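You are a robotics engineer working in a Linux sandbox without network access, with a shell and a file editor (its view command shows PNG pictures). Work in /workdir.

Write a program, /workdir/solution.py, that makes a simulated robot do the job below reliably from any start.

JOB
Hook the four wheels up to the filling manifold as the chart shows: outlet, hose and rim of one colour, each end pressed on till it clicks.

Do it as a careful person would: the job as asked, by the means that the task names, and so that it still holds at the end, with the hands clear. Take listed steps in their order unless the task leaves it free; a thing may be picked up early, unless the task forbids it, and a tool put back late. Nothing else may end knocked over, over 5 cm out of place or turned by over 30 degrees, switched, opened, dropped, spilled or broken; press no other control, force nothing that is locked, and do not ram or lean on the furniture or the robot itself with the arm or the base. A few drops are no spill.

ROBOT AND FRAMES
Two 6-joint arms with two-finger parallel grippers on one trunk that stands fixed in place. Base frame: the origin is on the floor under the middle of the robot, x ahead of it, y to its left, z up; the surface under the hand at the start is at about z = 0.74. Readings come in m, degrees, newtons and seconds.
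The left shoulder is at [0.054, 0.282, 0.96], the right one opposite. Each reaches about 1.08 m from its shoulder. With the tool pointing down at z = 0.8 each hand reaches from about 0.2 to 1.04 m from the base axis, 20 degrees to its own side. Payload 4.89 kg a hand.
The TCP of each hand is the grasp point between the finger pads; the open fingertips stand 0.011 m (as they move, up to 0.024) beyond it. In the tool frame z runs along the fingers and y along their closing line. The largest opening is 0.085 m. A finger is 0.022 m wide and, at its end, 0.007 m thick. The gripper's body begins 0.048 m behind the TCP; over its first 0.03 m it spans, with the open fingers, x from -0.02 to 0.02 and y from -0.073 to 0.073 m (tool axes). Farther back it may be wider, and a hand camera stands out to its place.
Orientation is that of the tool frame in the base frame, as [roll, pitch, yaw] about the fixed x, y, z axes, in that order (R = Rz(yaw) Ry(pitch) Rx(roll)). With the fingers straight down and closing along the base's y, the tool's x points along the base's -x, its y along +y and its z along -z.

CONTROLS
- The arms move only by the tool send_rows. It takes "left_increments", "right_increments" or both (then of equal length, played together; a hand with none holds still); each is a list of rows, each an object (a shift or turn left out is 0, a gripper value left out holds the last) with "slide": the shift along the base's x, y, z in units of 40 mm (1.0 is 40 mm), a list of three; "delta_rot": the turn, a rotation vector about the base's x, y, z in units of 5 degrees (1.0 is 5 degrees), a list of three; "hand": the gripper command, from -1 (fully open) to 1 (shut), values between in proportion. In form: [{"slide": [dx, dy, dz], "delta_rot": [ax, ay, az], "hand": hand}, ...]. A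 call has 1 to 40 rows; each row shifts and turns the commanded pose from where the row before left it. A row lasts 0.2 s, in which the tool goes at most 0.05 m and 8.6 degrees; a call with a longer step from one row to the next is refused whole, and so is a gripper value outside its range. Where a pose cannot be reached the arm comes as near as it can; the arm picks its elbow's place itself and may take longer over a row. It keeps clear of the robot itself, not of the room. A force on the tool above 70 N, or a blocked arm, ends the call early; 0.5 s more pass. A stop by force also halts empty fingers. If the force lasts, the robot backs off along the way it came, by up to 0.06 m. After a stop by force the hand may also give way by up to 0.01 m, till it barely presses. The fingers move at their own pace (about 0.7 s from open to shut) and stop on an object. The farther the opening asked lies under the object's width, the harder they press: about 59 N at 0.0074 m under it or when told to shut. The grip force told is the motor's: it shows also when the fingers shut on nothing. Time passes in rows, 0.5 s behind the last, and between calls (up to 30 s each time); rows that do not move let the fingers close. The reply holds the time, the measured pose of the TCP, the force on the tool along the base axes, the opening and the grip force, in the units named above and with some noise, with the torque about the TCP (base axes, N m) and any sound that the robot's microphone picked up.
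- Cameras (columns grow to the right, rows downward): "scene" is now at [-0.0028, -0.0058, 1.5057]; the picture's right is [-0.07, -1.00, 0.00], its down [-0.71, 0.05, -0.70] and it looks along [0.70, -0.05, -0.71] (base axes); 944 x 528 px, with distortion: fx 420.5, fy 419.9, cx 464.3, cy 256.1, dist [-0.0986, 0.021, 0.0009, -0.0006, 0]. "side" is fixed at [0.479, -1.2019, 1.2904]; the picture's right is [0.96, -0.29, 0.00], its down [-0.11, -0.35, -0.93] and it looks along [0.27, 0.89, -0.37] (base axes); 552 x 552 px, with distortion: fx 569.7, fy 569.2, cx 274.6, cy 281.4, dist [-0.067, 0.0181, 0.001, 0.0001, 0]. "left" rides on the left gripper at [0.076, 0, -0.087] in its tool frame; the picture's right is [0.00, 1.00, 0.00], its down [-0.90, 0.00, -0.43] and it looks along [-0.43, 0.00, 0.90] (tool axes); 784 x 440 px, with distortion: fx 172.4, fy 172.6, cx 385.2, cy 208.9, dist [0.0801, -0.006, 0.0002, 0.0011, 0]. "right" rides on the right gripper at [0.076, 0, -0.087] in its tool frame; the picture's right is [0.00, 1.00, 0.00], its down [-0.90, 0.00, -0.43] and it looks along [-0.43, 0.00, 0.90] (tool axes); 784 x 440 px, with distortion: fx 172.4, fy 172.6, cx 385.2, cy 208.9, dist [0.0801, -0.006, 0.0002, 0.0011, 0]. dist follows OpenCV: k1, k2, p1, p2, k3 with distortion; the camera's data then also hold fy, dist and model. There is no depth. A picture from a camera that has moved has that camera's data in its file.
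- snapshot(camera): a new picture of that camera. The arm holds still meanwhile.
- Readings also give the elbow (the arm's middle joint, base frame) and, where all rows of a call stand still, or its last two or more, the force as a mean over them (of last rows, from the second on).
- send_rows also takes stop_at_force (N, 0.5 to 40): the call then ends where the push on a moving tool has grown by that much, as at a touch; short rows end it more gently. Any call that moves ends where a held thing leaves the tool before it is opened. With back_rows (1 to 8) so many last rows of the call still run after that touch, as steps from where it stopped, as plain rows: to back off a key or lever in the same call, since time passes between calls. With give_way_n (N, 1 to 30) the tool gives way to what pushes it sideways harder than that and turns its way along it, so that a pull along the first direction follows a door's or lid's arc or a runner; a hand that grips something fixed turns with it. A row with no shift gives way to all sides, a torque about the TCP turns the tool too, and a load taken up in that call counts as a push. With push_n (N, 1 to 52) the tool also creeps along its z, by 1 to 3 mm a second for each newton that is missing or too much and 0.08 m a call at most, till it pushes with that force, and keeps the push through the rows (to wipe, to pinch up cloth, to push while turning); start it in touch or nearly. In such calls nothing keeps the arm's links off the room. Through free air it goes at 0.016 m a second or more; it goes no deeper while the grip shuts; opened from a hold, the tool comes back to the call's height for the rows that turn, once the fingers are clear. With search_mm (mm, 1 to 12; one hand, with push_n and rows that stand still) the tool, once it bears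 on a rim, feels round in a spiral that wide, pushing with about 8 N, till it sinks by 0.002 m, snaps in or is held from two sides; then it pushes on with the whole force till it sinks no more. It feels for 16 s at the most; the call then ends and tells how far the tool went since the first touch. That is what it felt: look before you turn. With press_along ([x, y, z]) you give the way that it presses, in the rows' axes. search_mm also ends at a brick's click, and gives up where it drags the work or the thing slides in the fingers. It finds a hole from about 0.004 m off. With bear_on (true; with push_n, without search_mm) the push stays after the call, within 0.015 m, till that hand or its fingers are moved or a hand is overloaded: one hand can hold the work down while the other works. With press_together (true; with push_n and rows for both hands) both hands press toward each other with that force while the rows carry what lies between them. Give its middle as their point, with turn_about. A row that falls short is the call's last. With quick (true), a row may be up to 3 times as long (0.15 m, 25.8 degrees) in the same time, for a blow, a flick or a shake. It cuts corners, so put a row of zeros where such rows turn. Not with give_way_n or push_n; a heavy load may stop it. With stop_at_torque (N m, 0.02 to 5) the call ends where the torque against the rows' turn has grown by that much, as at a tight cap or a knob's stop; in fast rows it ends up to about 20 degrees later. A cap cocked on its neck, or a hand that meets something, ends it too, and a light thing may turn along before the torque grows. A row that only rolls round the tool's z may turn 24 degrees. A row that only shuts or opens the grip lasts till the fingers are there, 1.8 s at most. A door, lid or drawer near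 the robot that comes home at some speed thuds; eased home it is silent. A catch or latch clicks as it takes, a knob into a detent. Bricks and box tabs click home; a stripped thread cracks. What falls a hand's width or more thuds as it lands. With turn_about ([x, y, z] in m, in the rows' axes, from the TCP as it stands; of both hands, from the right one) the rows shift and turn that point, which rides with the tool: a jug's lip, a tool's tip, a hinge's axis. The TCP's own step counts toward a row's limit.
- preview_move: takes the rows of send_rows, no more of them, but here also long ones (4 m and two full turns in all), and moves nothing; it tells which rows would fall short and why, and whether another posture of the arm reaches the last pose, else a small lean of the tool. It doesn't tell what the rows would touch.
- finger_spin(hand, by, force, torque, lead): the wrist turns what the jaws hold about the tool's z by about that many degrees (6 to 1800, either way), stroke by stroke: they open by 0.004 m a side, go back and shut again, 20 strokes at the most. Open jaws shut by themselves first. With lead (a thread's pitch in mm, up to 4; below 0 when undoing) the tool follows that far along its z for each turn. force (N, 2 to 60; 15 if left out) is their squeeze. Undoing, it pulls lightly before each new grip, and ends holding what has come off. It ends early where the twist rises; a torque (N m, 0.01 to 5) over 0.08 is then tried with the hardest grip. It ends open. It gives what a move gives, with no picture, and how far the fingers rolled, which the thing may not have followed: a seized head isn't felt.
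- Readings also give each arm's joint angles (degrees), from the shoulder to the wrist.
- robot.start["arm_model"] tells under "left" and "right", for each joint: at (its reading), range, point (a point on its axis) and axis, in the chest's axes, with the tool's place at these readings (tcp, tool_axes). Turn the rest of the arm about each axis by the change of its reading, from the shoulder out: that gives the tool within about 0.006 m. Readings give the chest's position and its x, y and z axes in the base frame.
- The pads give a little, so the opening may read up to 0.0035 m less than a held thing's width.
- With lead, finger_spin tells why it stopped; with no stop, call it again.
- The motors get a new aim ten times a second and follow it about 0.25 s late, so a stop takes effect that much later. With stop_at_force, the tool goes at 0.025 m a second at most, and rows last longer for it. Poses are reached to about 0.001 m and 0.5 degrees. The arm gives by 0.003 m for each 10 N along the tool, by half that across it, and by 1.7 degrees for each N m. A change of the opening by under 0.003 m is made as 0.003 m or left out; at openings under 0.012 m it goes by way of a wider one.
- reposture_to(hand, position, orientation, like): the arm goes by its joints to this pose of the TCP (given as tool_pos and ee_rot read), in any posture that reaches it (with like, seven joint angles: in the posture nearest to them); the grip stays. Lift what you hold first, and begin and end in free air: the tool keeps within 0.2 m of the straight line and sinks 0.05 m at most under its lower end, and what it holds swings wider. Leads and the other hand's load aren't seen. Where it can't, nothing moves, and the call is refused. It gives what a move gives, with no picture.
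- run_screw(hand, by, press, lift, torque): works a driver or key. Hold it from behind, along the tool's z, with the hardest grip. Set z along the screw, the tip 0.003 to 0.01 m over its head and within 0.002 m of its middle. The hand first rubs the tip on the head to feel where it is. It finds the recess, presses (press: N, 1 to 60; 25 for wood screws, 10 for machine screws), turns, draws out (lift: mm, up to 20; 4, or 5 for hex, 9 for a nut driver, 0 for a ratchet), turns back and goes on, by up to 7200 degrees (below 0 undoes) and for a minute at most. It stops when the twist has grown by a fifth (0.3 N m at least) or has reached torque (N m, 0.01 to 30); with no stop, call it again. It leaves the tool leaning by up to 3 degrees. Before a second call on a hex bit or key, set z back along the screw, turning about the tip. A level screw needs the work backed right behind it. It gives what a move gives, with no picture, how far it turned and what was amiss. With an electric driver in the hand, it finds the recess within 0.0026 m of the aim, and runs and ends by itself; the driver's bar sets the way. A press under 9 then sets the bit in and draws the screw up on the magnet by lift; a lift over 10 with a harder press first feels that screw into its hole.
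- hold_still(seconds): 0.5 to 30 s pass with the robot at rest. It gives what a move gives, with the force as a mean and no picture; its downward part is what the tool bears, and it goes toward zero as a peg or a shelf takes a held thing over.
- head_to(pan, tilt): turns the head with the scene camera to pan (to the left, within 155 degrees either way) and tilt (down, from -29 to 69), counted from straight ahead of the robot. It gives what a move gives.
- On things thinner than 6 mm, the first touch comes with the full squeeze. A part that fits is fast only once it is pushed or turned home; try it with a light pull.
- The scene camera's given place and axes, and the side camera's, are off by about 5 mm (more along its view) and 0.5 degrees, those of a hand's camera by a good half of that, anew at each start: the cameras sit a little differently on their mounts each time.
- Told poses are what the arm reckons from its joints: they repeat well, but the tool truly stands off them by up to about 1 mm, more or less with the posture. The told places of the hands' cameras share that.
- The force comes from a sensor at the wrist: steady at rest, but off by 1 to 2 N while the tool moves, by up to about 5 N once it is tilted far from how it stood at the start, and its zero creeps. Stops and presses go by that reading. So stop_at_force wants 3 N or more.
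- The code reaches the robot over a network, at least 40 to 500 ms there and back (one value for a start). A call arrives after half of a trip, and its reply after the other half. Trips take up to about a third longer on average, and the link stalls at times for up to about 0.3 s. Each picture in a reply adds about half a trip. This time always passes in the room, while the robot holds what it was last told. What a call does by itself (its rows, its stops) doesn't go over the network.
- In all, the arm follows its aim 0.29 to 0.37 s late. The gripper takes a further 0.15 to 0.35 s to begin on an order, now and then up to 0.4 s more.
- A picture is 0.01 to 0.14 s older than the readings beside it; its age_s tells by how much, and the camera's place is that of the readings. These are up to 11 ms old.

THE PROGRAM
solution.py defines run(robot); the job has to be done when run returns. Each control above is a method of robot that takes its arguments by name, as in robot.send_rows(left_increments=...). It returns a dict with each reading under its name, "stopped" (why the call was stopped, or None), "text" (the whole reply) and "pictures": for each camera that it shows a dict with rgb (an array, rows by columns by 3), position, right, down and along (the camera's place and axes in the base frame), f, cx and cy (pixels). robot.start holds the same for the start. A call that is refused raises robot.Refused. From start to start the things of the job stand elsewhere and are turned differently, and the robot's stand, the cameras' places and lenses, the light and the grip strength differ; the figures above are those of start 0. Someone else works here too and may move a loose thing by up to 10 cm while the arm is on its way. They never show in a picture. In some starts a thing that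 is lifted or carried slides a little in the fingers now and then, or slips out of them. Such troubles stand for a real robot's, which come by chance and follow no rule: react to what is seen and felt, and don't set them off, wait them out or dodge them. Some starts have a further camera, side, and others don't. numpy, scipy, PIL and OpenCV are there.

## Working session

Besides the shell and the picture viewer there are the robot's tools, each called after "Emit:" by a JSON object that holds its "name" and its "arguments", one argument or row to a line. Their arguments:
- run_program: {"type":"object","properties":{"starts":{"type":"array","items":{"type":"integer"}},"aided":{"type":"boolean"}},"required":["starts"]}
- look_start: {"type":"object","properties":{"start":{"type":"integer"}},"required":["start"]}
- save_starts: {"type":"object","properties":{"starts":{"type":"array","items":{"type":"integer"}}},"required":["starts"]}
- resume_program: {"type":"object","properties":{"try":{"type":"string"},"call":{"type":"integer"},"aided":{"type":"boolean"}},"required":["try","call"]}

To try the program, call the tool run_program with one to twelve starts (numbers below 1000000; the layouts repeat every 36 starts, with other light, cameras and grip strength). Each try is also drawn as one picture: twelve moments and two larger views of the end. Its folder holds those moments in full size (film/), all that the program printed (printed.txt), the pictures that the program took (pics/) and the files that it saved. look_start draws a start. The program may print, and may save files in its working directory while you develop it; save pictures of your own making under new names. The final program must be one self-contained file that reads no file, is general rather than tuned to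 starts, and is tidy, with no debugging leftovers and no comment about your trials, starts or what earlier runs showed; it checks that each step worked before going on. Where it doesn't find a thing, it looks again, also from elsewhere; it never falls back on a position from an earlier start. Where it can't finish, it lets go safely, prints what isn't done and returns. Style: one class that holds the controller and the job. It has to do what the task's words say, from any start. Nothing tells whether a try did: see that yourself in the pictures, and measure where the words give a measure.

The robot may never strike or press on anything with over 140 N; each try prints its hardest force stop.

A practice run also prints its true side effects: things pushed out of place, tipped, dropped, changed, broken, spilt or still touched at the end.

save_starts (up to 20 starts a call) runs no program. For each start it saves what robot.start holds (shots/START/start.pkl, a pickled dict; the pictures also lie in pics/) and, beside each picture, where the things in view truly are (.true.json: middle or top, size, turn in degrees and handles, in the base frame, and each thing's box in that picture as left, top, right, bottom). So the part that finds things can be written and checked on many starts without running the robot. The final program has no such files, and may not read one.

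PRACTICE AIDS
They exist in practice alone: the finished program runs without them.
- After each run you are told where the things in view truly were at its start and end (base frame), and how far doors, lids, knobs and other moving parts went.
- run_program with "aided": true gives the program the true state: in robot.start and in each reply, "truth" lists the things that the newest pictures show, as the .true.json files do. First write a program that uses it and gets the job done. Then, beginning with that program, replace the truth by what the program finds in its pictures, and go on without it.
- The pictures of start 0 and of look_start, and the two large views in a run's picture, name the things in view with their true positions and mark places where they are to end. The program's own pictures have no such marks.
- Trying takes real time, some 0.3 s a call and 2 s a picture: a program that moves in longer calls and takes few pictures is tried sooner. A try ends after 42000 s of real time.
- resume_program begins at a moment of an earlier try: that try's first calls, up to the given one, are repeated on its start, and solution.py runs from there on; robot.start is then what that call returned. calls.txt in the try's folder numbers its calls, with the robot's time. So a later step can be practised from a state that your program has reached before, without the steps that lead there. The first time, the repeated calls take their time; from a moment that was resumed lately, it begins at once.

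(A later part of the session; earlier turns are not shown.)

```bash
cd /workdir && cat src/d_arm.py src/e_plan.py
```

```text
# ---------------------------------------------------------------- the arms

def leaning(azimuth, lean):
    """The tool pointing down with its camera looking toward an azimuth, leaning that way by some degrees."""
    return turn(UP, azimuth) @ turn((0, 1, 0), -lean) @ np.diag([-1.0, 1.0, -1.0])


def posture(hand, position, rotation):
    """The arm at a pose: its wrist angles, the middles of its wrist joints and the reach it has to spare."""
    side, z = SIDE[hand], rotation[:, 2]
    last = position - 0.2418 * z
    from_base = last - (0.06, 0.42 * side, 0.96)
    heading = azimuth_of(from_base) + side * np.degrees(np.arcsin(min(0.134 / np.hypot(*from_base[:2]), 1)))
    ahead, left = level(heading), level(heading + 90)
    link = unit(np.cross(z, left))
    middle = last - 0.1 * link
    span = np.hypot((from_base - 0.1 * link) @ ahead, middle[2] - 0.96)
    angles = np.degrees([np.radians(heading), np.arctan2(link[2], link @ ahead), np.arcsin(z @ left),
                         np.arctan2(np.cross(link, rotation[:, 0]) @ z, -link @ rotation[:, 0])])
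    return Record(angles=angles, joints=np.array([last, middle, middle + 0.127 * side * left]), spare=0.817 - span)


def wrist_rotation(angles):
    """The tool's rotation at the wrist angles that posture gives."""
    heading, pitch, sway, roll = angles
    return (Rotation.from_euler("ZYX", [heading, -pitch, sway], degrees=True).as_matrix()
            @ turn(UP, roll) @ np.diag([-1.0, 1.0, -1.0]))


def reachable(hand, position, rotation, spare=0.012):
    arm = posture(hand, position, rotation)
    _, pitch, sway, roll = np.abs(arm.angles)
    return arm.spare > spare and pitch < 95 and sway < 72 and roll < 168


def within_reach(hand, pose):
    """The pose, drawn in toward the shoulder as far as the arm's reach asks."""
    position, rotation = pose
    inward = unit(np.array([0.06, 0.42 * SIDE[hand], position[2]]) - position)
    for _ in range(60):
        if posture(hand, position, rotation).spare > 0.014:
            break
        position = position + 0.01 * inward
    return position, rotation


def between(hand, start, end, step):
    """Poses from one to another, a row apart, with the wrist's joints turning evenly."""
    first, last = posture(hand, *start).angles, posture(hand, *end).angles
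    count = 1 + int(max(np.linalg.norm(end[0] - start[0]) / step, np.abs(last - first).sum() / ROW_TURN))
    return [(start[0] + (end[0] - start[0]) * part, wrist_rotation(first + (last - first) * part))
            for part in np.arange(1, count + 1) / count]


def rows_through(poses):
    return [{"slide": ((p1 - p0) / 0.04).tolist(),
             "delta_rot": (Rotation.from_matrix(r1 @ r0.T).as_rotvec(degrees=True) / 5).tolist()}
            for (p0, r0), (p1, r1) in zip(poses, poses[1:])]


def grip_value(opening):
    return float(np.interp(opening, [0, 0.0195, 0.0405, OPEN], [1, 0.55, 0.05, -1]))


# ---------------------------------------------------------------- room for the gripper

@lru_cache
def gripper_points(opening):
    return np.vstack([block_points(block, 0.009) for block in gripper_blocks(opening)])


def placed(pose, points):
    return pose[0] + points @ pose[1].T


def moved(pose, offset):
    return pose[0] + offset, pose[1]


def count_inside(blocks, poses, points, margin=0.005):
    """How many of the points lie in or close to some blocks of the tool, in any of some poses."""
    x, y, z = np.array([(points - position) @ rotation for position, rotation in poses]).T
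    inside = np.zeros(x.shape, bool)
    for one, other in np.array(blocks):
        part = np.clip((z - one[0]) / (other[0] - one[0]), 0, 1)
        near_z, x0, x1, y0, y1 = (start + part * (end - start) for start, end in zip(one, other))
        inside |= np.max([np.abs(z - near_z), x0 - x, x - x1, y0 - y, y - y1], 0) < margin
    return inside.any(1).sum()


def room_of(scene, poses, opening):
    """The least gap between the gripper in some poses and the things that do not give way."""
    return clearance(scene, np.vstack([placed(pose, gripper_points(opening)) for pose in poses])).min()


def other_hoses(scene, colour):
    """Points on the hoses of the other colours and on their loose ends."""
    points = [cloud for paint, cloud in scene.hoses.items() if paint != colour]
    points += [cone(fit.middle, fit.axis, start, end, radius - 0.003)[::4] for fit in scene.ends.values()
               if fit.colour != colour for start, end, radius, _ in FITTING[fit.kind].parts]
    return np.vstack(points)


def can_reach(scene, hand, poses):
    """Whether an arm gets to all these poses with its wrist clear of the table and the work."""
    if not all(reachable(hand, *pose) for pose in poses):
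        return False
    joints = np.vstack([posture(hand, *pose).joints for pose in poses])
    return min(clearance(scene, joints).min(), joints[:, 2].min() - TABLE) > 0.08


def holding(held, place, azimuth, dip=90):
    """The tool's pose with the held end at a place, its tip dipping by some degrees, its hose toward an azimuth."""
    cos, sin = np.cos(np.radians(dip)), np.sin(np.radians(dip))
    rotation = (frame(sin * DOWN - cos * level(azimuth), cos * DOWN + sin * level(azimuth))
                @ frame(held.axis, np.array([0, 0, 1.0])).T)
    return place - rotation @ held.middle, rotation


def facing(pose):
    """The azimuth toward which a pose leads the hose of a held end."""
    return azimuth_of(np.cross(DOWN, pose[1][:, 1]))


def in_tool(pose, fit):
    return Record(middle=(fit.middle - pose[0]) @ pose[1], axis=fit.axis @ pose[1])


def grasps_of(scene, fit):
    """The ways to take a hose end, the fingers slanting so that its tip stands free, or else a piece of hose."""
    slants, least_depth = ((90, 65, 45), 0.002) if fit.kind == "hose" else ((45, 55, 65, 75), 0.0055)
    own = scene.hoses[fit.colour]
    soft = np.vstack([other_hoses(scene, fit.colour), own[np.linalg.norm(own - fit.middle, axis=1) > 0.045]])
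    soft = soft[np.linalg.norm((soft - fit.middle)[:, :2], axis=1) < 0.2]
    up, sideways = across(fit.axis)
    options = []
    for slant, roll in product(slants, range(-180, 180, 12)):
        inward = -np.cos(np.radians(roll)) * up - np.sin(np.radians(roll)) * sideways
        rotation = frame(np.cos(np.radians(slant)) * fit.axis + np.sin(np.radians(slant)) * inward, fit.axis)
        corner = fit.middle + fit.axis * min(0, 0.016 - 0.022 * np.sin(np.radians(slant)))
        touching = corner - rotation @ (-0.011, 0, finger_reach(GRIP_WIDTH)), rotation
        for opening in (0.036, 0.027):
            lowest = min(placed(touching, gripper_points(width))[:, 2].min() for width in (opening, GRIP_WIDTH))
            depth = min(0.012, (lowest - TABLE - 0.0012) / max(-inward[2], 0.05))
            if depth < least_depth or inward[2] > 0.3:
                continue
            pose = moved(touching, inward * depth)
            way_in = [moved(pose, -inward * back) for back in (0, 0.012, 0.03, APPROACH)]
            room = room_of(scene, way_in[::2], opening)
            if room < 0.002:
                continue
            way_in += [moved(way_in[-1], rise * UP) for rise in (0.03, 0.07, 0.11, 0.15)]
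            tip = finger_reach(opening)
            jaws = [[(z, -0.011, 0.011, -opening / 2 - 0.008, opening / 2 + 0.008) for z in (tip, tip - 0.035)]]
            cost = (0.05 * abs(slant - slants[0]) + 400 * max(least_depth + 0.002 - depth, 0) + 0.6 * (opening < 0.03)
                    + 300 * max(0.008 - room, 0) + 0.5 * (1 + rotation[2, 2]) + 0.003 * abs(roll)
                    + 0.5 * count_inside(jaws, [pose], soft, 0.0035)
                    + 0.1 * count_inside(gripper_blocks(opening), way_in, soft))
            options.append(Record(pose=pose, inward=inward, opening=opening, slant=slant, cost=cost,
                                  held=in_tool(pose, fit)))
    return options


def best_grasp(scene, hand, grasps, luck):
    """The cheapest of some grasps that a hand can reach. Luck adds to each cost, so that a second try differs."""
    for grasp in sorted(grasps, key=lambda grasp: grasp.cost + luck()):
        if can_reach(scene, hand, [grasp.pose, moved(grasp.pose, -APPROACH * grasp.inward)]):
            return grasp
    return None


def look_poses(scene, hand, fit):
    """Two poses of the open gripper from which its camera sees a hose end from either side, if there is room."""
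    soft = np.vstack(list(scene.hoses.values()))
    screens = cKDTree(soft[np.linalg.norm(soft - fit.middle, axis=1) > 0.035])
    options = []
    for azimuth, height in product(range(-120, 121, 30), (0.12, 0.15, 0.19, 0.25)):
        rotation, sideways = leaning(azimuth, 15), level(azimuth + 90)
        cameras = [fit.middle + height * (UP + aside * sideways - 0.2 * level(azimuth)) for aside in (0.55, 0, -0.55)]
        poses = [(camera - rotation @ CAMERA_PLACE, rotation) for camera in cameras]
        if can_reach(scene, hand, poses) and room_of(scene, poses, OPEN) > 0.012:
            way = poses + [moved(pose, rise * UP) for pose in poses[::2] for rise in (0.05, 0.1)]
            sight = np.linspace(fit.middle, cameras[::2], 16)[1:].reshape(-1, 3)
            cost = (20 * height + abs(fit.axis @ sideways) + abs(azimuth) / 180
                    + 0.3 * count_inside(gripper_blocks(OPEN), way, soft, 0.012)
                    + 1.5 * (clearance(scene, sight) < 0.008).sum() + 0.5 * (screens.query(sight)[0] < 0.012).sum())
            options.append((cost, poses[::2]))
    return min(options, key=lambda option: option[0], default=(0, []))[1]


def seatings_of(scene, fit, held, opening=LET_GO):
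    """The azimuths from which a held end can be pressed on and left again, with what each costs."""
    place, soft = seated_middle(scene, fit.colour, fit.kind), other_hoses(scene, fit.colour)
    options = []
    for azimuth in range(-130, 131, 10):
        pose = holding(held, place, azimuth)
        way = [pose, moved(pose, 0.035 * UP), moved(pose, 0.075 * UP), moved(pose, 0.015 * UP - 0.04 * level(azimuth))]
        room = room_of(scene, way[::3], opening)
        if room > 0.002:
            cost = 300 * max(0.005 - room, 0) + 0.08 * count_inside(gripper_blocks(opening), way, soft)
            options.append(Record(azimuth=azimuth, place=place, way=way, cost=cost))
    return options


# ---------------------------------------------------------------- leading a hose

def hose_length(scene, colour):
    outer = np.linalg.norm(scene.sockets[colour, "plug"] - scene.manifold.middle) > OUTLET_PITCH
    return OUTER_HOSE if outer else INNER_HOSE


def anchor_of(scene, colour):
    """The socket of the end that is on, for a hose that is begun; None for a loose one."""
    return next((scene.sockets[colour, kind] for kind in FITTING if (colour, kind) in scene.on), None)


def runs_from(points, place):
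    """How far along a traced hose its points lie from the one nearest to a place."""
    gaps = np.linalg.norm(points[:, None] - points, axis=-1)
    links = np.maximum(gaps * (gaps < 0.02), minimum_spanning_tree(gaps).toarray())
    return dijkstra(links, directed=False, indices=np.linalg.norm(points - place, axis=1).argmin())


def far_end(scene, colour, place):
    points = np.vstack([scene.hoses[colour], place])
    return points[runs_from(points, place).argmax()]


def astray(scene, colour):
    """Whether a hose lies over or among the manifold and the wheels."""
    points = scene.hoses[colour]
    behind = (points - scene.manifold.middle) @ scene.manifold.front < 0.015
    return (behind & (clearance(scene, points * (1, 1, 0) + (TABLE + 0.03) * UP) < 0.005)).sum() > 5


def landing_cost(scene, colour, spot):
    """How ill a spot suits a hose's free end. It belongs on the open strip in front of the manifold."""
    spot = at_height(spot, TABLE + 0.01)
    offset = spot - scene.manifold.middle
    before, room = offset @ scene.manifold.front, clearance(scene, spot)
    if not 0.02 < before < 0.18 or abs(offset @ scene.manifold.along) > 0.5 or room < 0.02:
        return np.inf
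    gaps = [np.linalg.norm(fit.middle - spot) for fit in scene.ends.values() if fit.colour != colour]
    crowd = sum((np.linalg.norm(points - spot, axis=1) < 0.025).sum() for paint, points in scene.hoses.items() if paint != colour)
    return (50 * max(0.06 - room, 0) + 50 * max(before - 0.125, 0) + 0.04 * crowd
            + sum(30 * max(0.045 - gap, 0) for gap in gaps))


def span_of(link, height):
    """How far off on the table the free end of a taut hose lies when its other end is held at a height."""
    return np.sqrt(max(link ** 2 - (height - TABLE - 0.01) ** 2, 0))


def towed(scene, link, free, places):
    """Where a hose's free end comes to lie when the hose is led through some places, and what that way costs.

    It costs to draw the end over things, and to push the hose together or swing it round while its end lies.
    """
    path = np.vstack([np.linspace(start, end, 1 + int(np.linalg.norm(end - start) / 0.025), endpoint=False)
                      for start, end in zip(places, places[1:])] + [places[-1]])
    track = []
    for place in path:
        offset = (free - place) * (1, 1, 0)
        offset *= min(1, span_of(link, place[2]) / (np.linalg.norm(offset) + 1e-9))
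        free = at_height(place + offset, max(TABLE + 0.01, place[2] - link))
        track.append(free)
    track = np.array(track)
    chords = (track - path) / link
    flatness = np.linalg.norm(chords[:, :2], axis=1)
    caught = sum(clearance(scene, path + part * link * chords) < 0.005 for part in (0.7, 0.85, 1))
    snags = np.linalg.norm(np.diff(track[:, :2], axis=0), axis=1) @ (caught * flatness)[1:]
    pushed = np.maximum(-np.diff(np.linalg.norm(chords, axis=1)), 0).sum()
    swung = np.abs(wrap(np.diff(azimuth_of(chords.T)))) @ (np.minimum(flatness[1:], flatness[:-1]) > 0.15)
    return free, 10 * snags + 12 * pushed ** 2 + (swung / 90) ** 2


def hoisting(place, free, link):
    """Places that lift a hose from its near end until it hangs clear over where its free end lay."""
    top = at_height(free, TABLE + link + 0.06)
    return [at_height(top + np.cos(angle) * (place - top), place[2] + np.sin(angle) * (top[2] - place[2]))
            for angle in np.radians([22, 45, 68, 90])]


def lowering(landing, place, link):
    """Places that set a hanging hose's free end down on a spot and lay the hose, taut, toward a place."""
    foot, toward = at_height(landing, TABLE + 0.01), unit((place - landing) * (1, 1, 0))
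    angles = np.linspace(np.pi / 2, np.arcsin((place[2] - foot[2]) / link), 5)[:-1]
    return [foot + (link + 0.05) * UP] + [foot + link * (np.cos(angle) * toward + np.sin(angle) * UP) for angle in angles]


def sweeping(scene, anchor, start, end, radius, height):
    """Places that swing a hose round the end that is on, by the front, from one place toward another."""
    front = azimuth_of(scene.manifold.front)
    offsets = [(place - anchor)[:2] for place in (start, end)]
    polar = [(wrap(azimuth_of(offset) - front), min(np.linalg.norm(offset), radius)) for offset in offsets]
    return [at_height(anchor + distance * level(front + angle), height)
            for angle, distance in np.linspace(*polar, 2 + int(abs(polar[1][0] - polar[0][0]) / 25))[:-1]]


def turned_to(anchor, places, azimuths):
    """For each place the azimuth between two given ones that faces an anchor best, beginning with the first."""
    return [azimuths[0]] + [np.clip(azimuth_of(anchor - place), min(azimuths), max(azimuths)) for place in places[1:]]


def way_of(places, azimuths, dips):
    """Places, each with an azimuth and a dip; those given run evenly from the first place to the last."""
    at = np.linspace(1, 0, len(places))[::-1]
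    return list(zip(places, *(np.interp(at, np.linspace(0, 1, len(values)), values) for values in (azimuths, dips))))


def trails_of(scene, fit):
    """The ways for a hose's first end to its socket: dragging the hose along, or hanging it up and laying it anew."""
    colour, front = fit.colour, scene.manifold.front
    over, link = at_height(scene.sockets[colour, fit.kind], CARRY), hose_length(scene, colour) - 0.027
    free, span = far_end(scene, colour, fit.middle), span_of(link, CARRY)
    trails = [Record(lift=[at_height(fit.middle, CARRY - 0.04)], carry=[over + before * front], cost=before)
              for before in (0.09, 0.13, 0.17)]
    for landing in (over + span * level(azimuth) for azimuth in range(-180, 180, 6)):
        if np.isfinite(landing_cost(scene, colour, landing)):
            trails.append(Record(lift=hoisting(fit.middle, free, link), carry=lowering(landing, over, link), cost=2.5))
    soft = other_hoses(scene, colour)
    for trail in trails:
        trail.landing, cost = towed(scene, link, free, [fit.middle] + trail.lift + trail.carry + [over])
        trail.azimuth = azimuth_of(trail.landing - over)
        slack = 1 - np.linalg.norm((trail.landing - over)[:2]) / span
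        arch = np.linspace(over, trail.landing, 20)[1:15]
        trail.cost += (cost + landing_cost(scene, colour, trail.landing + 0.04 * slack * front)
                       + 100 * max(0.012 - clearance(scene, arch).min(), 0)
                       + 0.2 * (cKDTree(soft).query(arch)[0] < 0.015).sum())
    return [trail for trail in trails if np.isfinite(trail.cost)]


def layings_of(scene, piece, free):
    """The ways to lay a hose that is held by a piece out straight, with its free end in front of the manifold."""
    manifold, colour, length = scene.manifold, piece.colour, hose_length(scene, piece.colour)
    anchor, layings = anchor_of(scene, colour), []
    if anchor is not None:
        run = length + 0.03 - piece.beyond
        radius, height = (np.interp(run, (0.08, 0.15, 0.22, 0.28, 0.35, 0.5), values) for values in
                          ((0.04, 0.105, 0.15, 0.21, 0.28, 0.43), (0.16, 0.145, 0.08, 0.025, 0.014, 0.014)))
        for angle in range(-180, 180, 6):
            place = at_height(anchor + radius * level(angle), TABLE + height)
            sweep = sweeping(scene, anchor, piece.middle, place, 0.55 * run, min(CARRY + piece.beyond, CARRY + 0.4 * run))
            cost = landing_cost(scene, colour, anchor + (length - 0.06) * level(angle))
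            layings.append(Record(lift=sweep[:1], carry=sweep[1:], place=place, azimuth=wrap(angle + 180), cost=cost))
        return [laying for laying in layings if np.isfinite(laying.cost)]
    link = length - 0.015 - piece.beyond
    ends = np.array([fit.middle for fit in scene.ends.values() if fit.colour != colour]).reshape(-1, 3)
    for before, along, sign in product((0.08, 0.105, 0.13), np.arange(-0.42, 0.43, 0.06), (1, -1)):
        place = at_height(manifold.middle + before * manifold.front + along * manifold.along, TABLE + 0.014)
        toward = sign * manifold.along
        near_cost = landing_cost(scene, colour, place - piece.beyond * toward)
        low = CARRY - 0.04 + piece.beyond
        for lift, carry, cost in (([at_height(piece.middle, low)], [at_height(place + 0.15 * toward, low)], 0),
                                  (hoisting(piece.middle, free, link), lowering(place + (link + 0.07) * toward, place, link), 2)):
            if np.isfinite(near_cost):
                landing, towing = towed(scene, link, free, [piece.middle] + lift + carry + [place])
                line = np.linspace(place, landing + 0.07 * unit(landing - place), 20)
                cost += (near_cost + towing + landing_cost(scene, colour, line[-1]) + 20 * (link - (landing - place) @ toward)
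                         + 60 * np.maximum(0.035 - np.linalg.norm(line[:, None] - ends, axis=-1).min(0), 0).sum())
                layings.append(Record(lift=lift, carry=carry, place=place, azimuth=azimuth_of(toward), cost=cost))
    return [laying for laying in layings if np.isfinite(laying.cost)]


# ---------------------------------------------------------------- plans

def cheapest(scene, plans):
    """The plan that costs least once its ways are turned into poses that the arm can reach; None if there is none."""
    best = Record(cost=np.inf)
    for plan in sorted(plans, key=lambda plan: plan.cost)[:200]:
        if plan.cost >= best.cost:
            break
        wanted = [holding(plan.grasp.held, *step) for step in plan.lift + plan.carry]
        poses = [within_reach(plan.hand, pose) for pose in wanted]
        if can_reach(scene, plan.hand, poses) and room_of(scene, poses, GRIP_WIDTH) > 0:
            path = [pose for start, end in zip(poses, poses[1:] + [plan.goal]) for pose in between(plan.hand, start, end, 0.03)]
            plan.cost += (8 * sum(np.linalg.norm(pose[0] - aim[0]) for pose, aim in zip(poses, wanted))
                          + 0.08 * count_inside(gripper_blocks(GRIP_WIDTH), path, other_hoses(scene, plan.fit.colour)))
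            plan.lift, plan.carry = poses[:len(plan.lift)], poses[len(plan.lift):]
            best = min(best, plan, key=lambda plan: plan.cost)
    return best if np.isfinite(best.cost) else None


def press_plan(scene, fit, hands, luck):
    """The cheapest way to bring a hose end to its socket."""
    grasps, anchor = grasps_of(scene, fit), anchor_of(scene, fit.colour)
    trails = trails_of(scene, fit) if anchor is None else []
    plans = []
    for hand, slant in product(hands, {grasp.slant for grasp in grasps}):
        grasp = best_grasp(scene, hand, [grasp for grasp in grasps if grasp.slant == slant], luck)
        for seating in seatings_of(scene, fit, grasp.held) if grasp else []:
            if not can_reach(scene, hand, seating.way):
                continue
            azimuths, upright = (facing(grasp.pose), seating.azimuth), 90 - slant
            common = dict(hand=hand, fit=fit, grasp=grasp, seating=seating, goal=seating.way[2])
            cost = grasp.cost + seating.cost + luck() + 30 * max(0.04 - posture(hand, *seating.way[2]).spare, 0)
            for trail in trails:
                plans.append(Record(**common, lift=way_of(trail.lift, azimuths[:1], [upright]), landing=trail.landing,
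                                    carry=way_of(trail.carry, azimuths[1:], [upright, 70]),
                                    cost=cost + trail.cost + (wrap(seating.azimuth - trail.azimuth) / 45) ** 2))
            for before in (0, 0.08) if anchor is not None else ():
                via = at_height(seating.place + before * scene.manifold.front, CARRY)
                sweep = sweeping(scene, anchor, fit.middle, via, hose_length(scene, fit.colour) - 0.12, CARRY)
                plans.append(Record(**common, lift=way_of(sweep[:1], azimuths[:1], [70]), landing=anchor,
                                    carry=way_of(sweep[1:] + [via], turned_to(anchor, sweep, azimuths)[1:] + [azimuths[1]], [90]),
                                    cost=cost + before + 0.3 * (wrap(seating.azimuth - azimuth_of(anchor - seating.place)) / 45) ** 2))
    return cheapest(scene, plans)


def reseat_plan(scene, colour, kind, last_azimuth, luck):
    """The cheapest way to grip an end that stands in its socket by its ferrule, across the way it was last held.

    The pads then set it upright, and their lowest corners bear on its shoulder, so that it cannot slide.
    """
    scene = Record(**{**vars(scene), "on": scene.on - {(colour, kind)}})
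    fit, axis = Record(colour=colour, kind=kind), unit([1, 0, 1])
    held = Record(axis=axis, middle=(0.011, 0, finger_reach(FERRULE_WIDTH)) - FITTING[kind].shoulder * axis)
    arch = scene.hoses[colour]
    arch = arch[np.linalg.norm((arch - scene.sockets[colour, kind])[:, :2], axis=1) > 0.025]
    opening = 0.056 if kind == "chuck" else LET_GO
    plans = [Record(hand=hand, fit=fit, seating=seating, opening=opening,
                    cost=seating.cost + luck() + 4 * (level(seating.azimuth) @ level(last_azimuth)) ** 2
                    + 0.08 * count_inside(gripper_blocks(opening), seating.way, arch) - SIDE[hand] * seating.place[1])
             for hand, seating in product(SIDE, seatings_of(scene, fit, held, opening)) if can_reach(scene, hand, seating.way)]
    return min(plans, key=lambda plan: plan.cost, default=None)


def laying_plans(scene, hand, piece, grasp, layings):
    """Plans that lay a hose down in each of some ways, with one hand and one grasp."""
    plans, upright = [], 90 - grasp.slant
    for laying in layings:
        goal = holding(grasp.held, laying.place, laying.azimuth, 0)
        if can_reach(scene, hand, [goal]) and room_of(scene, [goal], LET_GO) > 0.004:
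            azimuths = facing(grasp.pose), laying.azimuth
            turning = azimuths if anchor_of(scene, piece.colour) is not None else azimuths[1:]
            plans.append(Record(hand=hand, fit=piece, grasp=grasp, seating=None, goal=goal,
                                lift=way_of(laying.lift, azimuths[:1], [upright]),
                                carry=way_of(laying.carry + [laying.place + 0.04 * UP], turning, [upright, upright, 0]),
                                cost=grasp.cost + laying.cost + 30 * piece.beyond + abs(azimuths[1] - azimuths[0]) / 360))
    return plans


def pieces_of(scene, colour):
    """Straight pieces of a hose that might be gripped. Each points to the nearest free end, some way beyond it."""
    points, anchor = scene.hoses[colour], anchor_of(scene, colour)
    if len(points) < 10:
        return []
    if anchor is None:
        one = far_end(scene, colour, points.mean(0))
        ways = [runs_from(points, end) for end in (one, far_end(scene, colour, one))]
        wanted = (0.06, 0.1, 0.16)
    else:
        ways = [hose_length(scene, colour) + 0.05 - runs_from(points, anchor + 0.02 * UP)]
        wanted = np.arange(0.06, hose_length(scene, colour) - 0.07, 0.04)
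    pieces = []
    for way, beyond in product(ways, wanted):
        near = np.abs(way - beyond) < 0.016
        if near.sum() >= 4 and np.ptp(points[near], axis=0).max() < 0.045:
            middle = points[near].mean(0)
            axis = unit((beyond - way[near]) @ (points[near] - middle))
            if middle[2] < TABLE + 0.008:
                middle, axis = at_height(middle, TABLE + HOSE_WIDTH / 2), unit(axis * (1, 1, 0))
            pieces.append(Record(colour=colour, kind="hose", middle=middle, axis=axis, beyond=beyond))
    return pieces


def shift_plan(scene, colour, luck):
    """The cheapest way to take a hose by a piece near its end and lay it out in front of the manifold."""
    plans = []
    for piece in pieces_of(scene, colour):
        grasps = grasps_of(scene, piece)
        chosen = {hand: best_grasp(scene, hand, grasps, luck) for hand in SIDE}
        if any(chosen.values()):
            layings = layings_of(scene, piece, far_end(scene, colour, piece.middle + piece.beyond * piece.axis))
            for laying in layings:
                laying.cost += luck()
            plans += [plan for hand, grasp in chosen.items() if grasp for plan in laying_plans(scene, hand, piece, grasp, layings)]
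    return cheapest(scene, plans)
```

```bash
cd /workdir && cat src/f_job.py
```

```text
# ---------------------------------------------------------------- the job

class WheelHookUp:
    """Drives the robot through the job: look over the table, put one hose end on, look again."""

    STATIONS = [((0.68, 0.16), 18), ((0.82, 0.22), -5), ((0.74, 0.45), 5)]
    FURTHER_STATIONS = [((0.82, 0.4), -10), ((0.75, 0.13), 0), ((0.6, 0.32), 25)]
    PARKING = ((0.52, 0.66), 0)
    MOST_STEPS = 30

    def __init__(self, robot):
        self.robot = robot
        self.reading = robot.start
        self.mounts = {}
        self.told_places = {}
        for hand in SIDE:
            picture = robot.start["pictures"][hand]
            self.told_places[hand] = (picture["position"] - self.pose(hand)[0]) @ tool_rotation(picture)
        self.scene = Record(manifold=None, wheels={}, sockets={}, on=set(), hoses={}, ends={})
        self.pressed = set()
        self.stuck = {}
        self.snaps = 0
        self.setbacks = Counter()
        self.random = np.random.default_rng(0)

    # ---- moving and feeling

    def pose(self, hand):
        return (np.array(self.reading[hand + "_tool_pos"]),
                Rotation.from_euler("xyz", self.reading[hand + "_ee_rot"], degrees=True).as_matrix())

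    def height(self, hand):
        return self.reading[hand + "_tool_pos"][2]

    def width(self, hand):
        return self.reading[hand + "_gripper_width"]

    def force(self, hand):
        return np.array(self.reading.get(hand + "_mean force", self.reading[hand + "_force"]))

    def force_at_rest(self, hand):
        self.send({hand: [{}] * 3})
        return self.force(hand)

    def send(self, rows, **options):
        """Plays rows, given by hand, and tells whether they ran to their end."""
        count = max(map(len, rows.values()))
        for first in range(0, count, 40):
            part = {hand + "_increments": (own + [{}] * (count - len(own)))[first:first + 40] for hand, own in rows.items()}
            self.reading = self.robot.send_rows(**part, **options)
            self.snaps += "snap" in self.reading["text"]
            if self.reading["stopped"]:
                return False
        return True

    def rows_to(self, hand, poses, step=ROW_SHIFT, opening=None):
        path = [self.pose(hand)]
        for pose in poses:
            path += between(hand, path[-1], pose, step)
        rows = rows_through(path) + [{}]
        if opening is not None:
            rows[0]["hand"] = grip_value(opening)
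        return rows

    def go(self, hand, *poses, step=ROW_SHIFT, opening=None, **options):
        return self.send({hand: self.rows_to(hand, poses, step, opening)}, **options)

    def shift(self, hand, offset):
        """Moves the hand's aim by a small offset, whatever it presses on."""
        count = 1 + int(np.linalg.norm(offset) / 0.005)
        return self.send({hand: [{"slide": (offset / count / 0.04).tolist()}] * count + [{}] * 3})

    def grip(self, hand, opening):
        self.send({hand: [{"hand": grip_value(opening)}]})

    def holds(self, plan):
        return abs(self.width(plan.hand) - (HOSE_WIDTH - 0.001 if plan.fit.kind == "hose" else GRIP_WIDTH + 0.001)) < 0.0028

    def travel_height(self):
        """A height for the hands that is clear of the arches of the hoses."""
        finished = [colour for colour in PAINT if all((colour, kind) in self.scene.on for kind in FITTING)]
        return TABLE + 0.28 + 0.08 * any(hose_length(self.scene, colour) == OUTER_HOSE for colour in finished)

    def aloft(self, hand, pose):
        return within_reach(hand, (at_height(pose[0], max(self.travel_height(), pose[0][2])), pose[1]))

    def go_both(self, place, lean):
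        """Takes the open hands to a place and its mirror image at travelling height."""
        poses = {hand: self.aloft(hand, (np.array([place[0], place[1] * side, 0]), leaning(0, lean))) for hand, side in SIDE.items()}
        self.send({hand: self.rows_to(hand, [pose], opening=OPEN) for hand, pose in poses.items()})

    def withdraw(self, hand):
        """Lifts the empty hand out of the work, slipping aside if a hose has caught on it, and takes it to its own side."""
        for azimuth in (180, 90 * SIDE[hand], -90 * SIDE[hand]):
            if self.go(hand, self.aloft(hand, self.pose(hand)), stop_at_force=5):
                break
            self.go(hand, moved(self.pose(hand), 0.03 * DOWN + 0.07 * level(azimuth)), stop_at_force=5)
        self.go(hand, self.aloft(hand, (np.array([0.68, 0.22 * SIDE[hand], 0]), leaning(0, 15))))

    # ---- looking

    def picture(self, hand):
        return self.robot.snapshot(camera=hand)["pictures"][hand]

    def look(self, hand):
        return make_view(self.picture(hand), self.mounts[hand], self.told_places[hand], self.width(hand))

    def look_round(self, stations):
        """The views of both hands from some stations, which shift a little once something has gone amiss."""
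        pictures = {hand: [] for hand in SIDE}
        for place, lean in stations:
            aside = self.random.uniform((-0.05, -0.01), (0.01, 0.05)) if self.setbacks else 0
            self.go_both(np.array(place) + aside, lean)
            for hand in SIDE:
                pictures[hand].append(self.picture(hand))
        self.mounts = self.mounts or {hand: camera_mount(pictures[hand]) for hand in SIDE}
        return [make_view(picture, self.mounts[hand], self.told_places[hand], OPEN) for hand in SIDE for picture in pictures[hand]]

    def survey(self):
        """Looks over the table, from further places if anything is missing, and tells whether the sockets were found."""
        views = []
        for stations in (self.STATIONS, self.FURTHER_STATIONS):
            views += self.look_round(stations)
            found = self.find_sockets(views)
            if found and self.find_hoses(views):
                break
        self.go_both(*self.PARKING)
        return found

    def find_sockets(self, views):
        scene = self.scene
        for colour in PAINT:
            wheel = find_wheel(views, colour)
            valve = None if wheel is None else find_valve(views, colour, wheel)
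            if valve is None:
                return False
            scene.wheels[colour], scene.sockets[colour, "chuck"] = wheel, valve
        scene.manifold = scene.manifold or find_manifold(views, scene.wheels)
        if scene.manifold:
            scene.sockets.update({(colour, "plug"): top for colour, top in scene.manifold.outlets.items()})
        return scene.manifold is not None

    def find_hoses(self, views):
        """Traces the hoses and tells whether every end shows: on where it was pressed on, and loose otherwise."""
        scene = self.scene
        scene.on, scene.ends = set(self.pressed), {}
        for colour in sorted(PAINT, key=lambda colour: colour == "yellow"):
            points, thickness = trace_hose(views, scene, colour)
            scene.hoses[colour] = thinned(points)
            scene.on -= {(colour, kind) for kind in FITTING if not standing(scene, colour, kind)}
            if any((colour, kind) not in scene.on for kind in FITTING):
                loose = find_fittings(views, scene, colour, points, thickness)
                scene.ends.update({(colour, kind): fit for kind, fit in loose.items() if (colour, kind) not in scene.on})
        return scene.on == self.pressed and len(scene.on) + len(scene.ends) == len(ENDS)

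    def look_closely(self, plan):
        """The hose end as it shows from two places near it; None if it is no longer there, or is the other end."""
        hand, fit, views = plan.hand, plan.fit, []
        poses = look_poses(self.scene, hand, fit)
        if not poses:
            return fit
        self.go(hand, self.aloft(hand, poses[0]))
        for pose in poses:
            if not self.go(hand, pose, step=0.02):
                return None
            views.append(self.look(hand))
        fits = refit(views, self.scene, fit), fitting_near(views, self.scene, fit.colour, fit.middle)
        best = min(filter(None, fits), key=lambda fit: fit.misfit, default=None)
        return best if best and best.kind == fit.kind else None

    # ---- handling a hose

    def take(self, plan):
        """Grips a hose end or a piece of hose and gives its pose in the tool, or None with the hand open again."""
        hand, fit, grasp = plan.hand, plan.fit, plan.grasp
        before = moved(grasp.pose, -APPROACH * grasp.inward)
        self.go(hand, self.aloft(hand, self.pose(hand)), self.aloft(hand, before), opening=grasp.opening)
        if self.go(hand, before, step=0.015) and self.go(hand, moved(grasp.pose, -0.022 * grasp.inward), stop_at_force=6):
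            near = fit if fit.kind == "hose" else refit([self.look(hand)], self.scene, fit)
            if near and np.linalg.norm(near.middle - fit.middle) < 0.006:
                offset = near.middle - fit.middle
                aim = moved(grasp.pose, (offset - grasp.inward * (offset @ grasp.inward)) * (1, 1, 0))
                self.go(hand, aim, step=0.004, stop_at_force=7)
                if np.linalg.norm(self.pose(hand)[0] - aim[0]) < 0.003:
                    self.grip(hand, 0.002 * (fit.kind == "hose"))
                    if self.holds(plan):
                        held = in_tool(self.pose(hand), near)
                        held.middle[1], held.axis = 0, unit(held.axis * (1, 0, 1))
                        return held
                    self.grip(hand, grasp.opening)
        self.go(hand, before, step=0.015)
        return None

    def carry(self, plan, way_out=()):
        """Lifts what is held and brings it near its place, minding the pull of a hose that lies or is on."""
        hand = plan.hand
        tied = {} if anchor_of(self.scene, plan.fit.colour) is None else {"stop_at_force": 9}
        return (self.go(hand, *way_out, *plan.lift, stop_at_force=7) and self.holds(plan)
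                and self.go(hand, *plan.carry, step=0.018, **tied) and self.holds(plan))

    def set_down(self, hand, pose):
        """Lowers what is held to a pose, or until it touches, and lets go of it."""
        self.go(hand, pose, stop_at_force=4)
        self.grip(hand, LET_GO)
        self.go(hand, moved(self.pose(hand), 0.04 * UP), step=0.01)

    def retrace(self, plan):
        """Takes what is held back along the way it came and lets go of it there."""
        way = [moved(plan.grasp.pose, -0.02 * plan.grasp.inward + 0.01 * UP)] + plan.lift + plan.carry
        passed = np.argmin([np.linalg.norm(pose[0] - self.pose(plan.hand)[0]) for pose in way])
        self.go(plan.hand, *way[:max(passed, 1)][::-1], stop_at_force=9)
        self.set_down(plan.hand, moved(plan.grasp.pose, 0.003 * UP))

    def give_back(self, plan, held):
        """Lays a hose whose end did not go on out on the table again, or only opens the hand if the end is lost."""
        hand, scene, pose = plan.hand, self.scene, self.pose(plan.hand)
        if not self.holds(plan):
            self.grip(hand, LET_GO)
            return
        piece = Record(colour=plan.fit.colour, kind=plan.fit.kind, middle=placed(pose, held.middle), beyond=0.012)
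        grasp = Record(pose=pose, held=held, slant=plan.grasp.slant, cost=0)
        back = cheapest(scene, laying_plans(scene, hand, piece, grasp, layings_of(scene, piece, plan.landing)))
        if back and self.carry(back):
            self.set_down(hand, back.goal)
        else:
            self.retrace(plan)

    def line_up(self, plan, held):
        """Looks at the held end and its socket from just over it. Gives the end's pose in the tool, or None."""
        hand, scene, colour, kind = plan.hand, self.scene, plan.fit.colour, plan.fit.kind
        azimuth, views = plan.seating.azimuth, []
        for aside in ((0.025, -0.025) if kind == "chuck" else (0,)):
            place = at_height(scene.sockets[colour, kind] + aside * level(azimuth + 90), CARRY - 0.01)
            if not (self.go(hand, holding(held, place, azimuth), step=0.012) and self.holds(plan)):
                return None
            views.append(self.look(hand))
        if kind == "chuck" and not self.sight_valve(views, colour, level(azimuth)):
            return None
        return held_pose(views[-1], plan.fit, held)

    def sight_valve(self, views, colour, ahead):
        """Corrects a valve's place by close views, which tell little of its distance. False if its wheel has moved."""
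        wheel = find_wheel(views, colour)
        valve = None if wheel is None else find_valve(views, colour, wheel)
        if valve is None:
            return False
        offset = valve - self.scene.sockets[colour, "chuck"]
        self.scene.sockets[colour, "chuck"] = valve - ahead * np.clip(offset @ ahead, -0.005, 0.005)
        if np.linalg.norm(offset) > 0.015:
            self.scene.wheels[colour] = wheel
            return False
        return True

    def press_on(self, plan, held):
        """Sets the held end into its socket, feeling for it if need be, and presses. Tells whether it went in."""
        hand, colour, kind = plan.hand, plan.fit.colour, plan.fit.kind
        position, rotation = holding(held, seated_middle(self.scene, colour, kind), plan.seating.azimuth)
        tip = held.middle + FITTING[kind].tip * held.axis
        seat, mouth = position[2], (self.scene.sockets[colour, kind] - rotation @ tip)[2]
        if not (self.go(hand, (at_height(position, mouth + 0.03), rotation), step=0.012)
                and self.go(hand, (at_height(position, mouth + 0.004), rotation), stop_at_force=5)):
            return False
        free, snaps = self.force_at_rest(hand), self.snaps
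        self.go(hand, (position + 0.002 * UP, rotation), step=0.002, stop_at_force=8)
        if self.height(hand) > mouth - 0.0016:
            self.send({hand: [{}] * 5}, push_n=10, search_mm=6, press_along=DOWN.tolist())
            self.send({hand: self.rows_to(hand, [(placed(self.pose(hand), tip) - rotation @ tip, rotation)]) + [{}] * 2})
        push = self.press_down(hand, free, snaps, seat, 15)
        if push > 15 and self.height(hand) < mouth - 0.001:
            self.press_down(hand, free, snaps, seat, 48)
            self.stuck[colour, kind] = plan.seating.azimuth
        elif self.snaps == snaps:
            self.ease_off(hand, free)
            self.go(hand, (at_height(self.pose(hand)[0], mouth + 0.03), rotation), step=0.003, stop_at_force=5)
            return False
        if self.snaps > snaps:
            self.stuck.pop((colour, kind), None)
        self.pressed.add((colour, kind))
        self.ease_off(hand, free)
        return True

    def press_down(self, hand, free, snaps, seat, limit):
        """Presses ever harder, with no force sideways, until a snap, a limit, or the hand sinks past its seat.

        The force on the free tool and the snaps heard so far are given. Gives the last push.
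        """
        for _ in range(25):
            load = self.force(hand) - free
            if self.snaps > snaps or load[2] > limit or self.height(hand) < seat - 0.003:
                break
            self.shift(hand, 0.003 * DOWN + 0.0002 * load * (1, 1, 0))
        return load[2]

    def ease_off(self, hand, free):
        for _ in range(6):
            load = self.force(hand) - free
            if np.linalg.norm(load) < 3:
                break
            self.shift(hand, load * (0.0002, 0.0002, 0.0005))

    def leave(self, plan):
        """Lets go of a seated end and backs out from under its hose."""
        hand, back = plan.hand, -level(plan.seating.azimuth)
        self.grip(hand, LET_GO)
        pose = self.pose(hand)
        self.go(hand, moved(pose, 0.04 * back + 0.015 * UP), moved(pose, 0.07 * back + 0.08 * UP), stop_at_force=8)

    # ---- the job

    def luck(self, task):
        """A source of random extra costs, so that a task that went amiss is tried in another way."""
        return lambda: self.random.uniform(0, min(self.setbacks[task], 3))

    def next_plan(self):
        """What to do next: hoses are finished one by one, the inner ones first; one that lies badly is laid anew."""
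        scene, ranks = self.scene, {}
        for end, azimuth in self.stuck.items():
            plan = end in scene.on and self.setbacks[end] < 5 and reseat_plan(scene, *end, azimuth, self.luck(end))
            if plan:
                return plan
        unfinished = [colour for colour in PAINT if any((colour, kind) not in scene.on for kind in FITTING)]
        inner = [colour for colour in unfinished if hose_length(scene, colour) == INNER_HOSE]
        for colour in unfinished:
            rank = -30 if anchor_of(scene, colour) is not None else 0 if colour in inner else 12
            ranks.update({end: rank for end in scene.ends if end[0] == colour})
            ranks[colour, "hose"] = -15 if rank > 0 and inner and astray(scene, colour) else rank + 4.5
        best = Record(rank=np.inf, plan=None)
        for rank, task in sorted((rank + self.setbacks[task] * (2 + self.setbacks[task]), task) for task, rank in ranks.items()):
            if rank < best.rank:
                plan = (press_plan(scene, scene.ends[task], SIDE, self.luck(task)) if task in scene.ends
                        else shift_plan(scene, task[0], self.luck(task)))
                if plan and rank + plan.cost < best.rank:
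                    best = Record(rank=rank + plan.cost, plan=plan)
        return best.plan

    def lay_anew(self, plan):
        """Takes a hose by a piece and lays it out straight. As no end is put on by that, it tells False."""
        if self.take(plan):
            if self.carry(plan, [moved(plan.grasp.pose, -0.03 * plan.grasp.inward + 0.01 * UP)]):
                self.set_down(plan.hand, plan.goal)
            elif self.holds(plan):
                self.retrace(plan)
        return False

    def put_on(self, plan):
        """Takes a hose end and presses it on. Tells whether it went into its socket."""
        fit = self.look_closely(plan)
        plan = fit and press_plan(self.scene, fit, [plan.hand], self.luck((fit.colour, fit.kind)))
        held = plan and self.take(plan)
        if not held:
            return False
        if not self.carry(plan, [moved(plan.grasp.pose, -0.03 * plan.grasp.inward + 0.01 * UP)]):
            if self.holds(plan):
                self.retrace(plan)
            return False
        for _ in range(2):
            seen = self.line_up(plan, held)
            if not seen:
                break
            held = seen
            if self.press_on(plan, held):
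                self.leave(plan)
                return True
        self.give_back(plan, held)
        return False

    def take_ferrule(self, plan):
        """Closes the pads on a standing end's ferrule, going higher or lower if they meet its grip or its hose."""
        for _ in range(3):
            self.grip(plan.hand, 0.002)
            too_wide = self.width(plan.hand) - FERRULE_WIDTH
            if abs(too_wide) < 0.0025:
                return True
            self.grip(plan.hand, LET_GO)
            self.shift(plan.hand, 0.003 * np.sign(too_wide) * UP)
        return False

    def reseat(self, plan):
        """Grips an end that is stuck short of its snap by its ferrule and presses harder. Tells whether it snapped."""
        hand, end, seated = plan.hand, (plan.fit.colour, plan.fit.kind), plan.seating.way[0]
        pose, snaps = moved(seated, 0.005 * UP), self.snaps
        before = moved(pose, 0.01 * UP - APPROACH * level(plan.seating.azimuth))
        self.stuck[end] = plan.seating.azimuth
        self.go(hand, self.aloft(hand, before), opening=plan.opening)
        if self.go(hand, before, pose, stop_at_force=6):
            free = self.force_at_rest(hand)
            if self.take_ferrule(plan):
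                self.press_down(hand, free, snaps, seated[0][2], 58)
                self.ease_off(hand, free)
            self.leave(plan)
        if self.snaps > snaps:
            del self.stuck[end]
        return end not in self.stuck

    def step(self, plan):
        """Carries a plan out and takes the hand away empty."""
        hand, task = plan.hand, (plan.fit.colour, plan.fit.kind)
        action = self.reseat if task in self.scene.on else self.put_on if task in ENDS else self.lay_anew
        try:
            self.setbacks[task] += not action(plan)
        except self.robot.Refused as refusal:
            print("A move was refused:", refusal)
            self.setbacks[task] += 1
            if 0.004 < self.width(hand) < LET_GO - 0.01:
                self.set_down(hand, (at_height(self.pose(hand)[0], TABLE + 0.04), self.pose(hand)[1]))
        if self.width(hand) < LET_GO - 0.01:
            self.grip(hand, LET_GO)
        self.withdraw(hand)

    def missing(self):
        return [end for end in ENDS if end not in self.scene.on or end in self.stuck]

    def work(self):
        for steps_left in range(self.MOST_STEPS, -1, -1):
            found = self.survey()
            if not self.missing():
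                return
            plan = found and steps_left and self.next_plan()
            if plan:
                self.step(plan)
            else:
                self.setbacks["survey"] += 1
        print("Not done: these hose ends are not clicked on: " + ", ".join(" ".join(end) for end in self.missing()))


def run(robot):
    WheelHookUp(robot).work()
```

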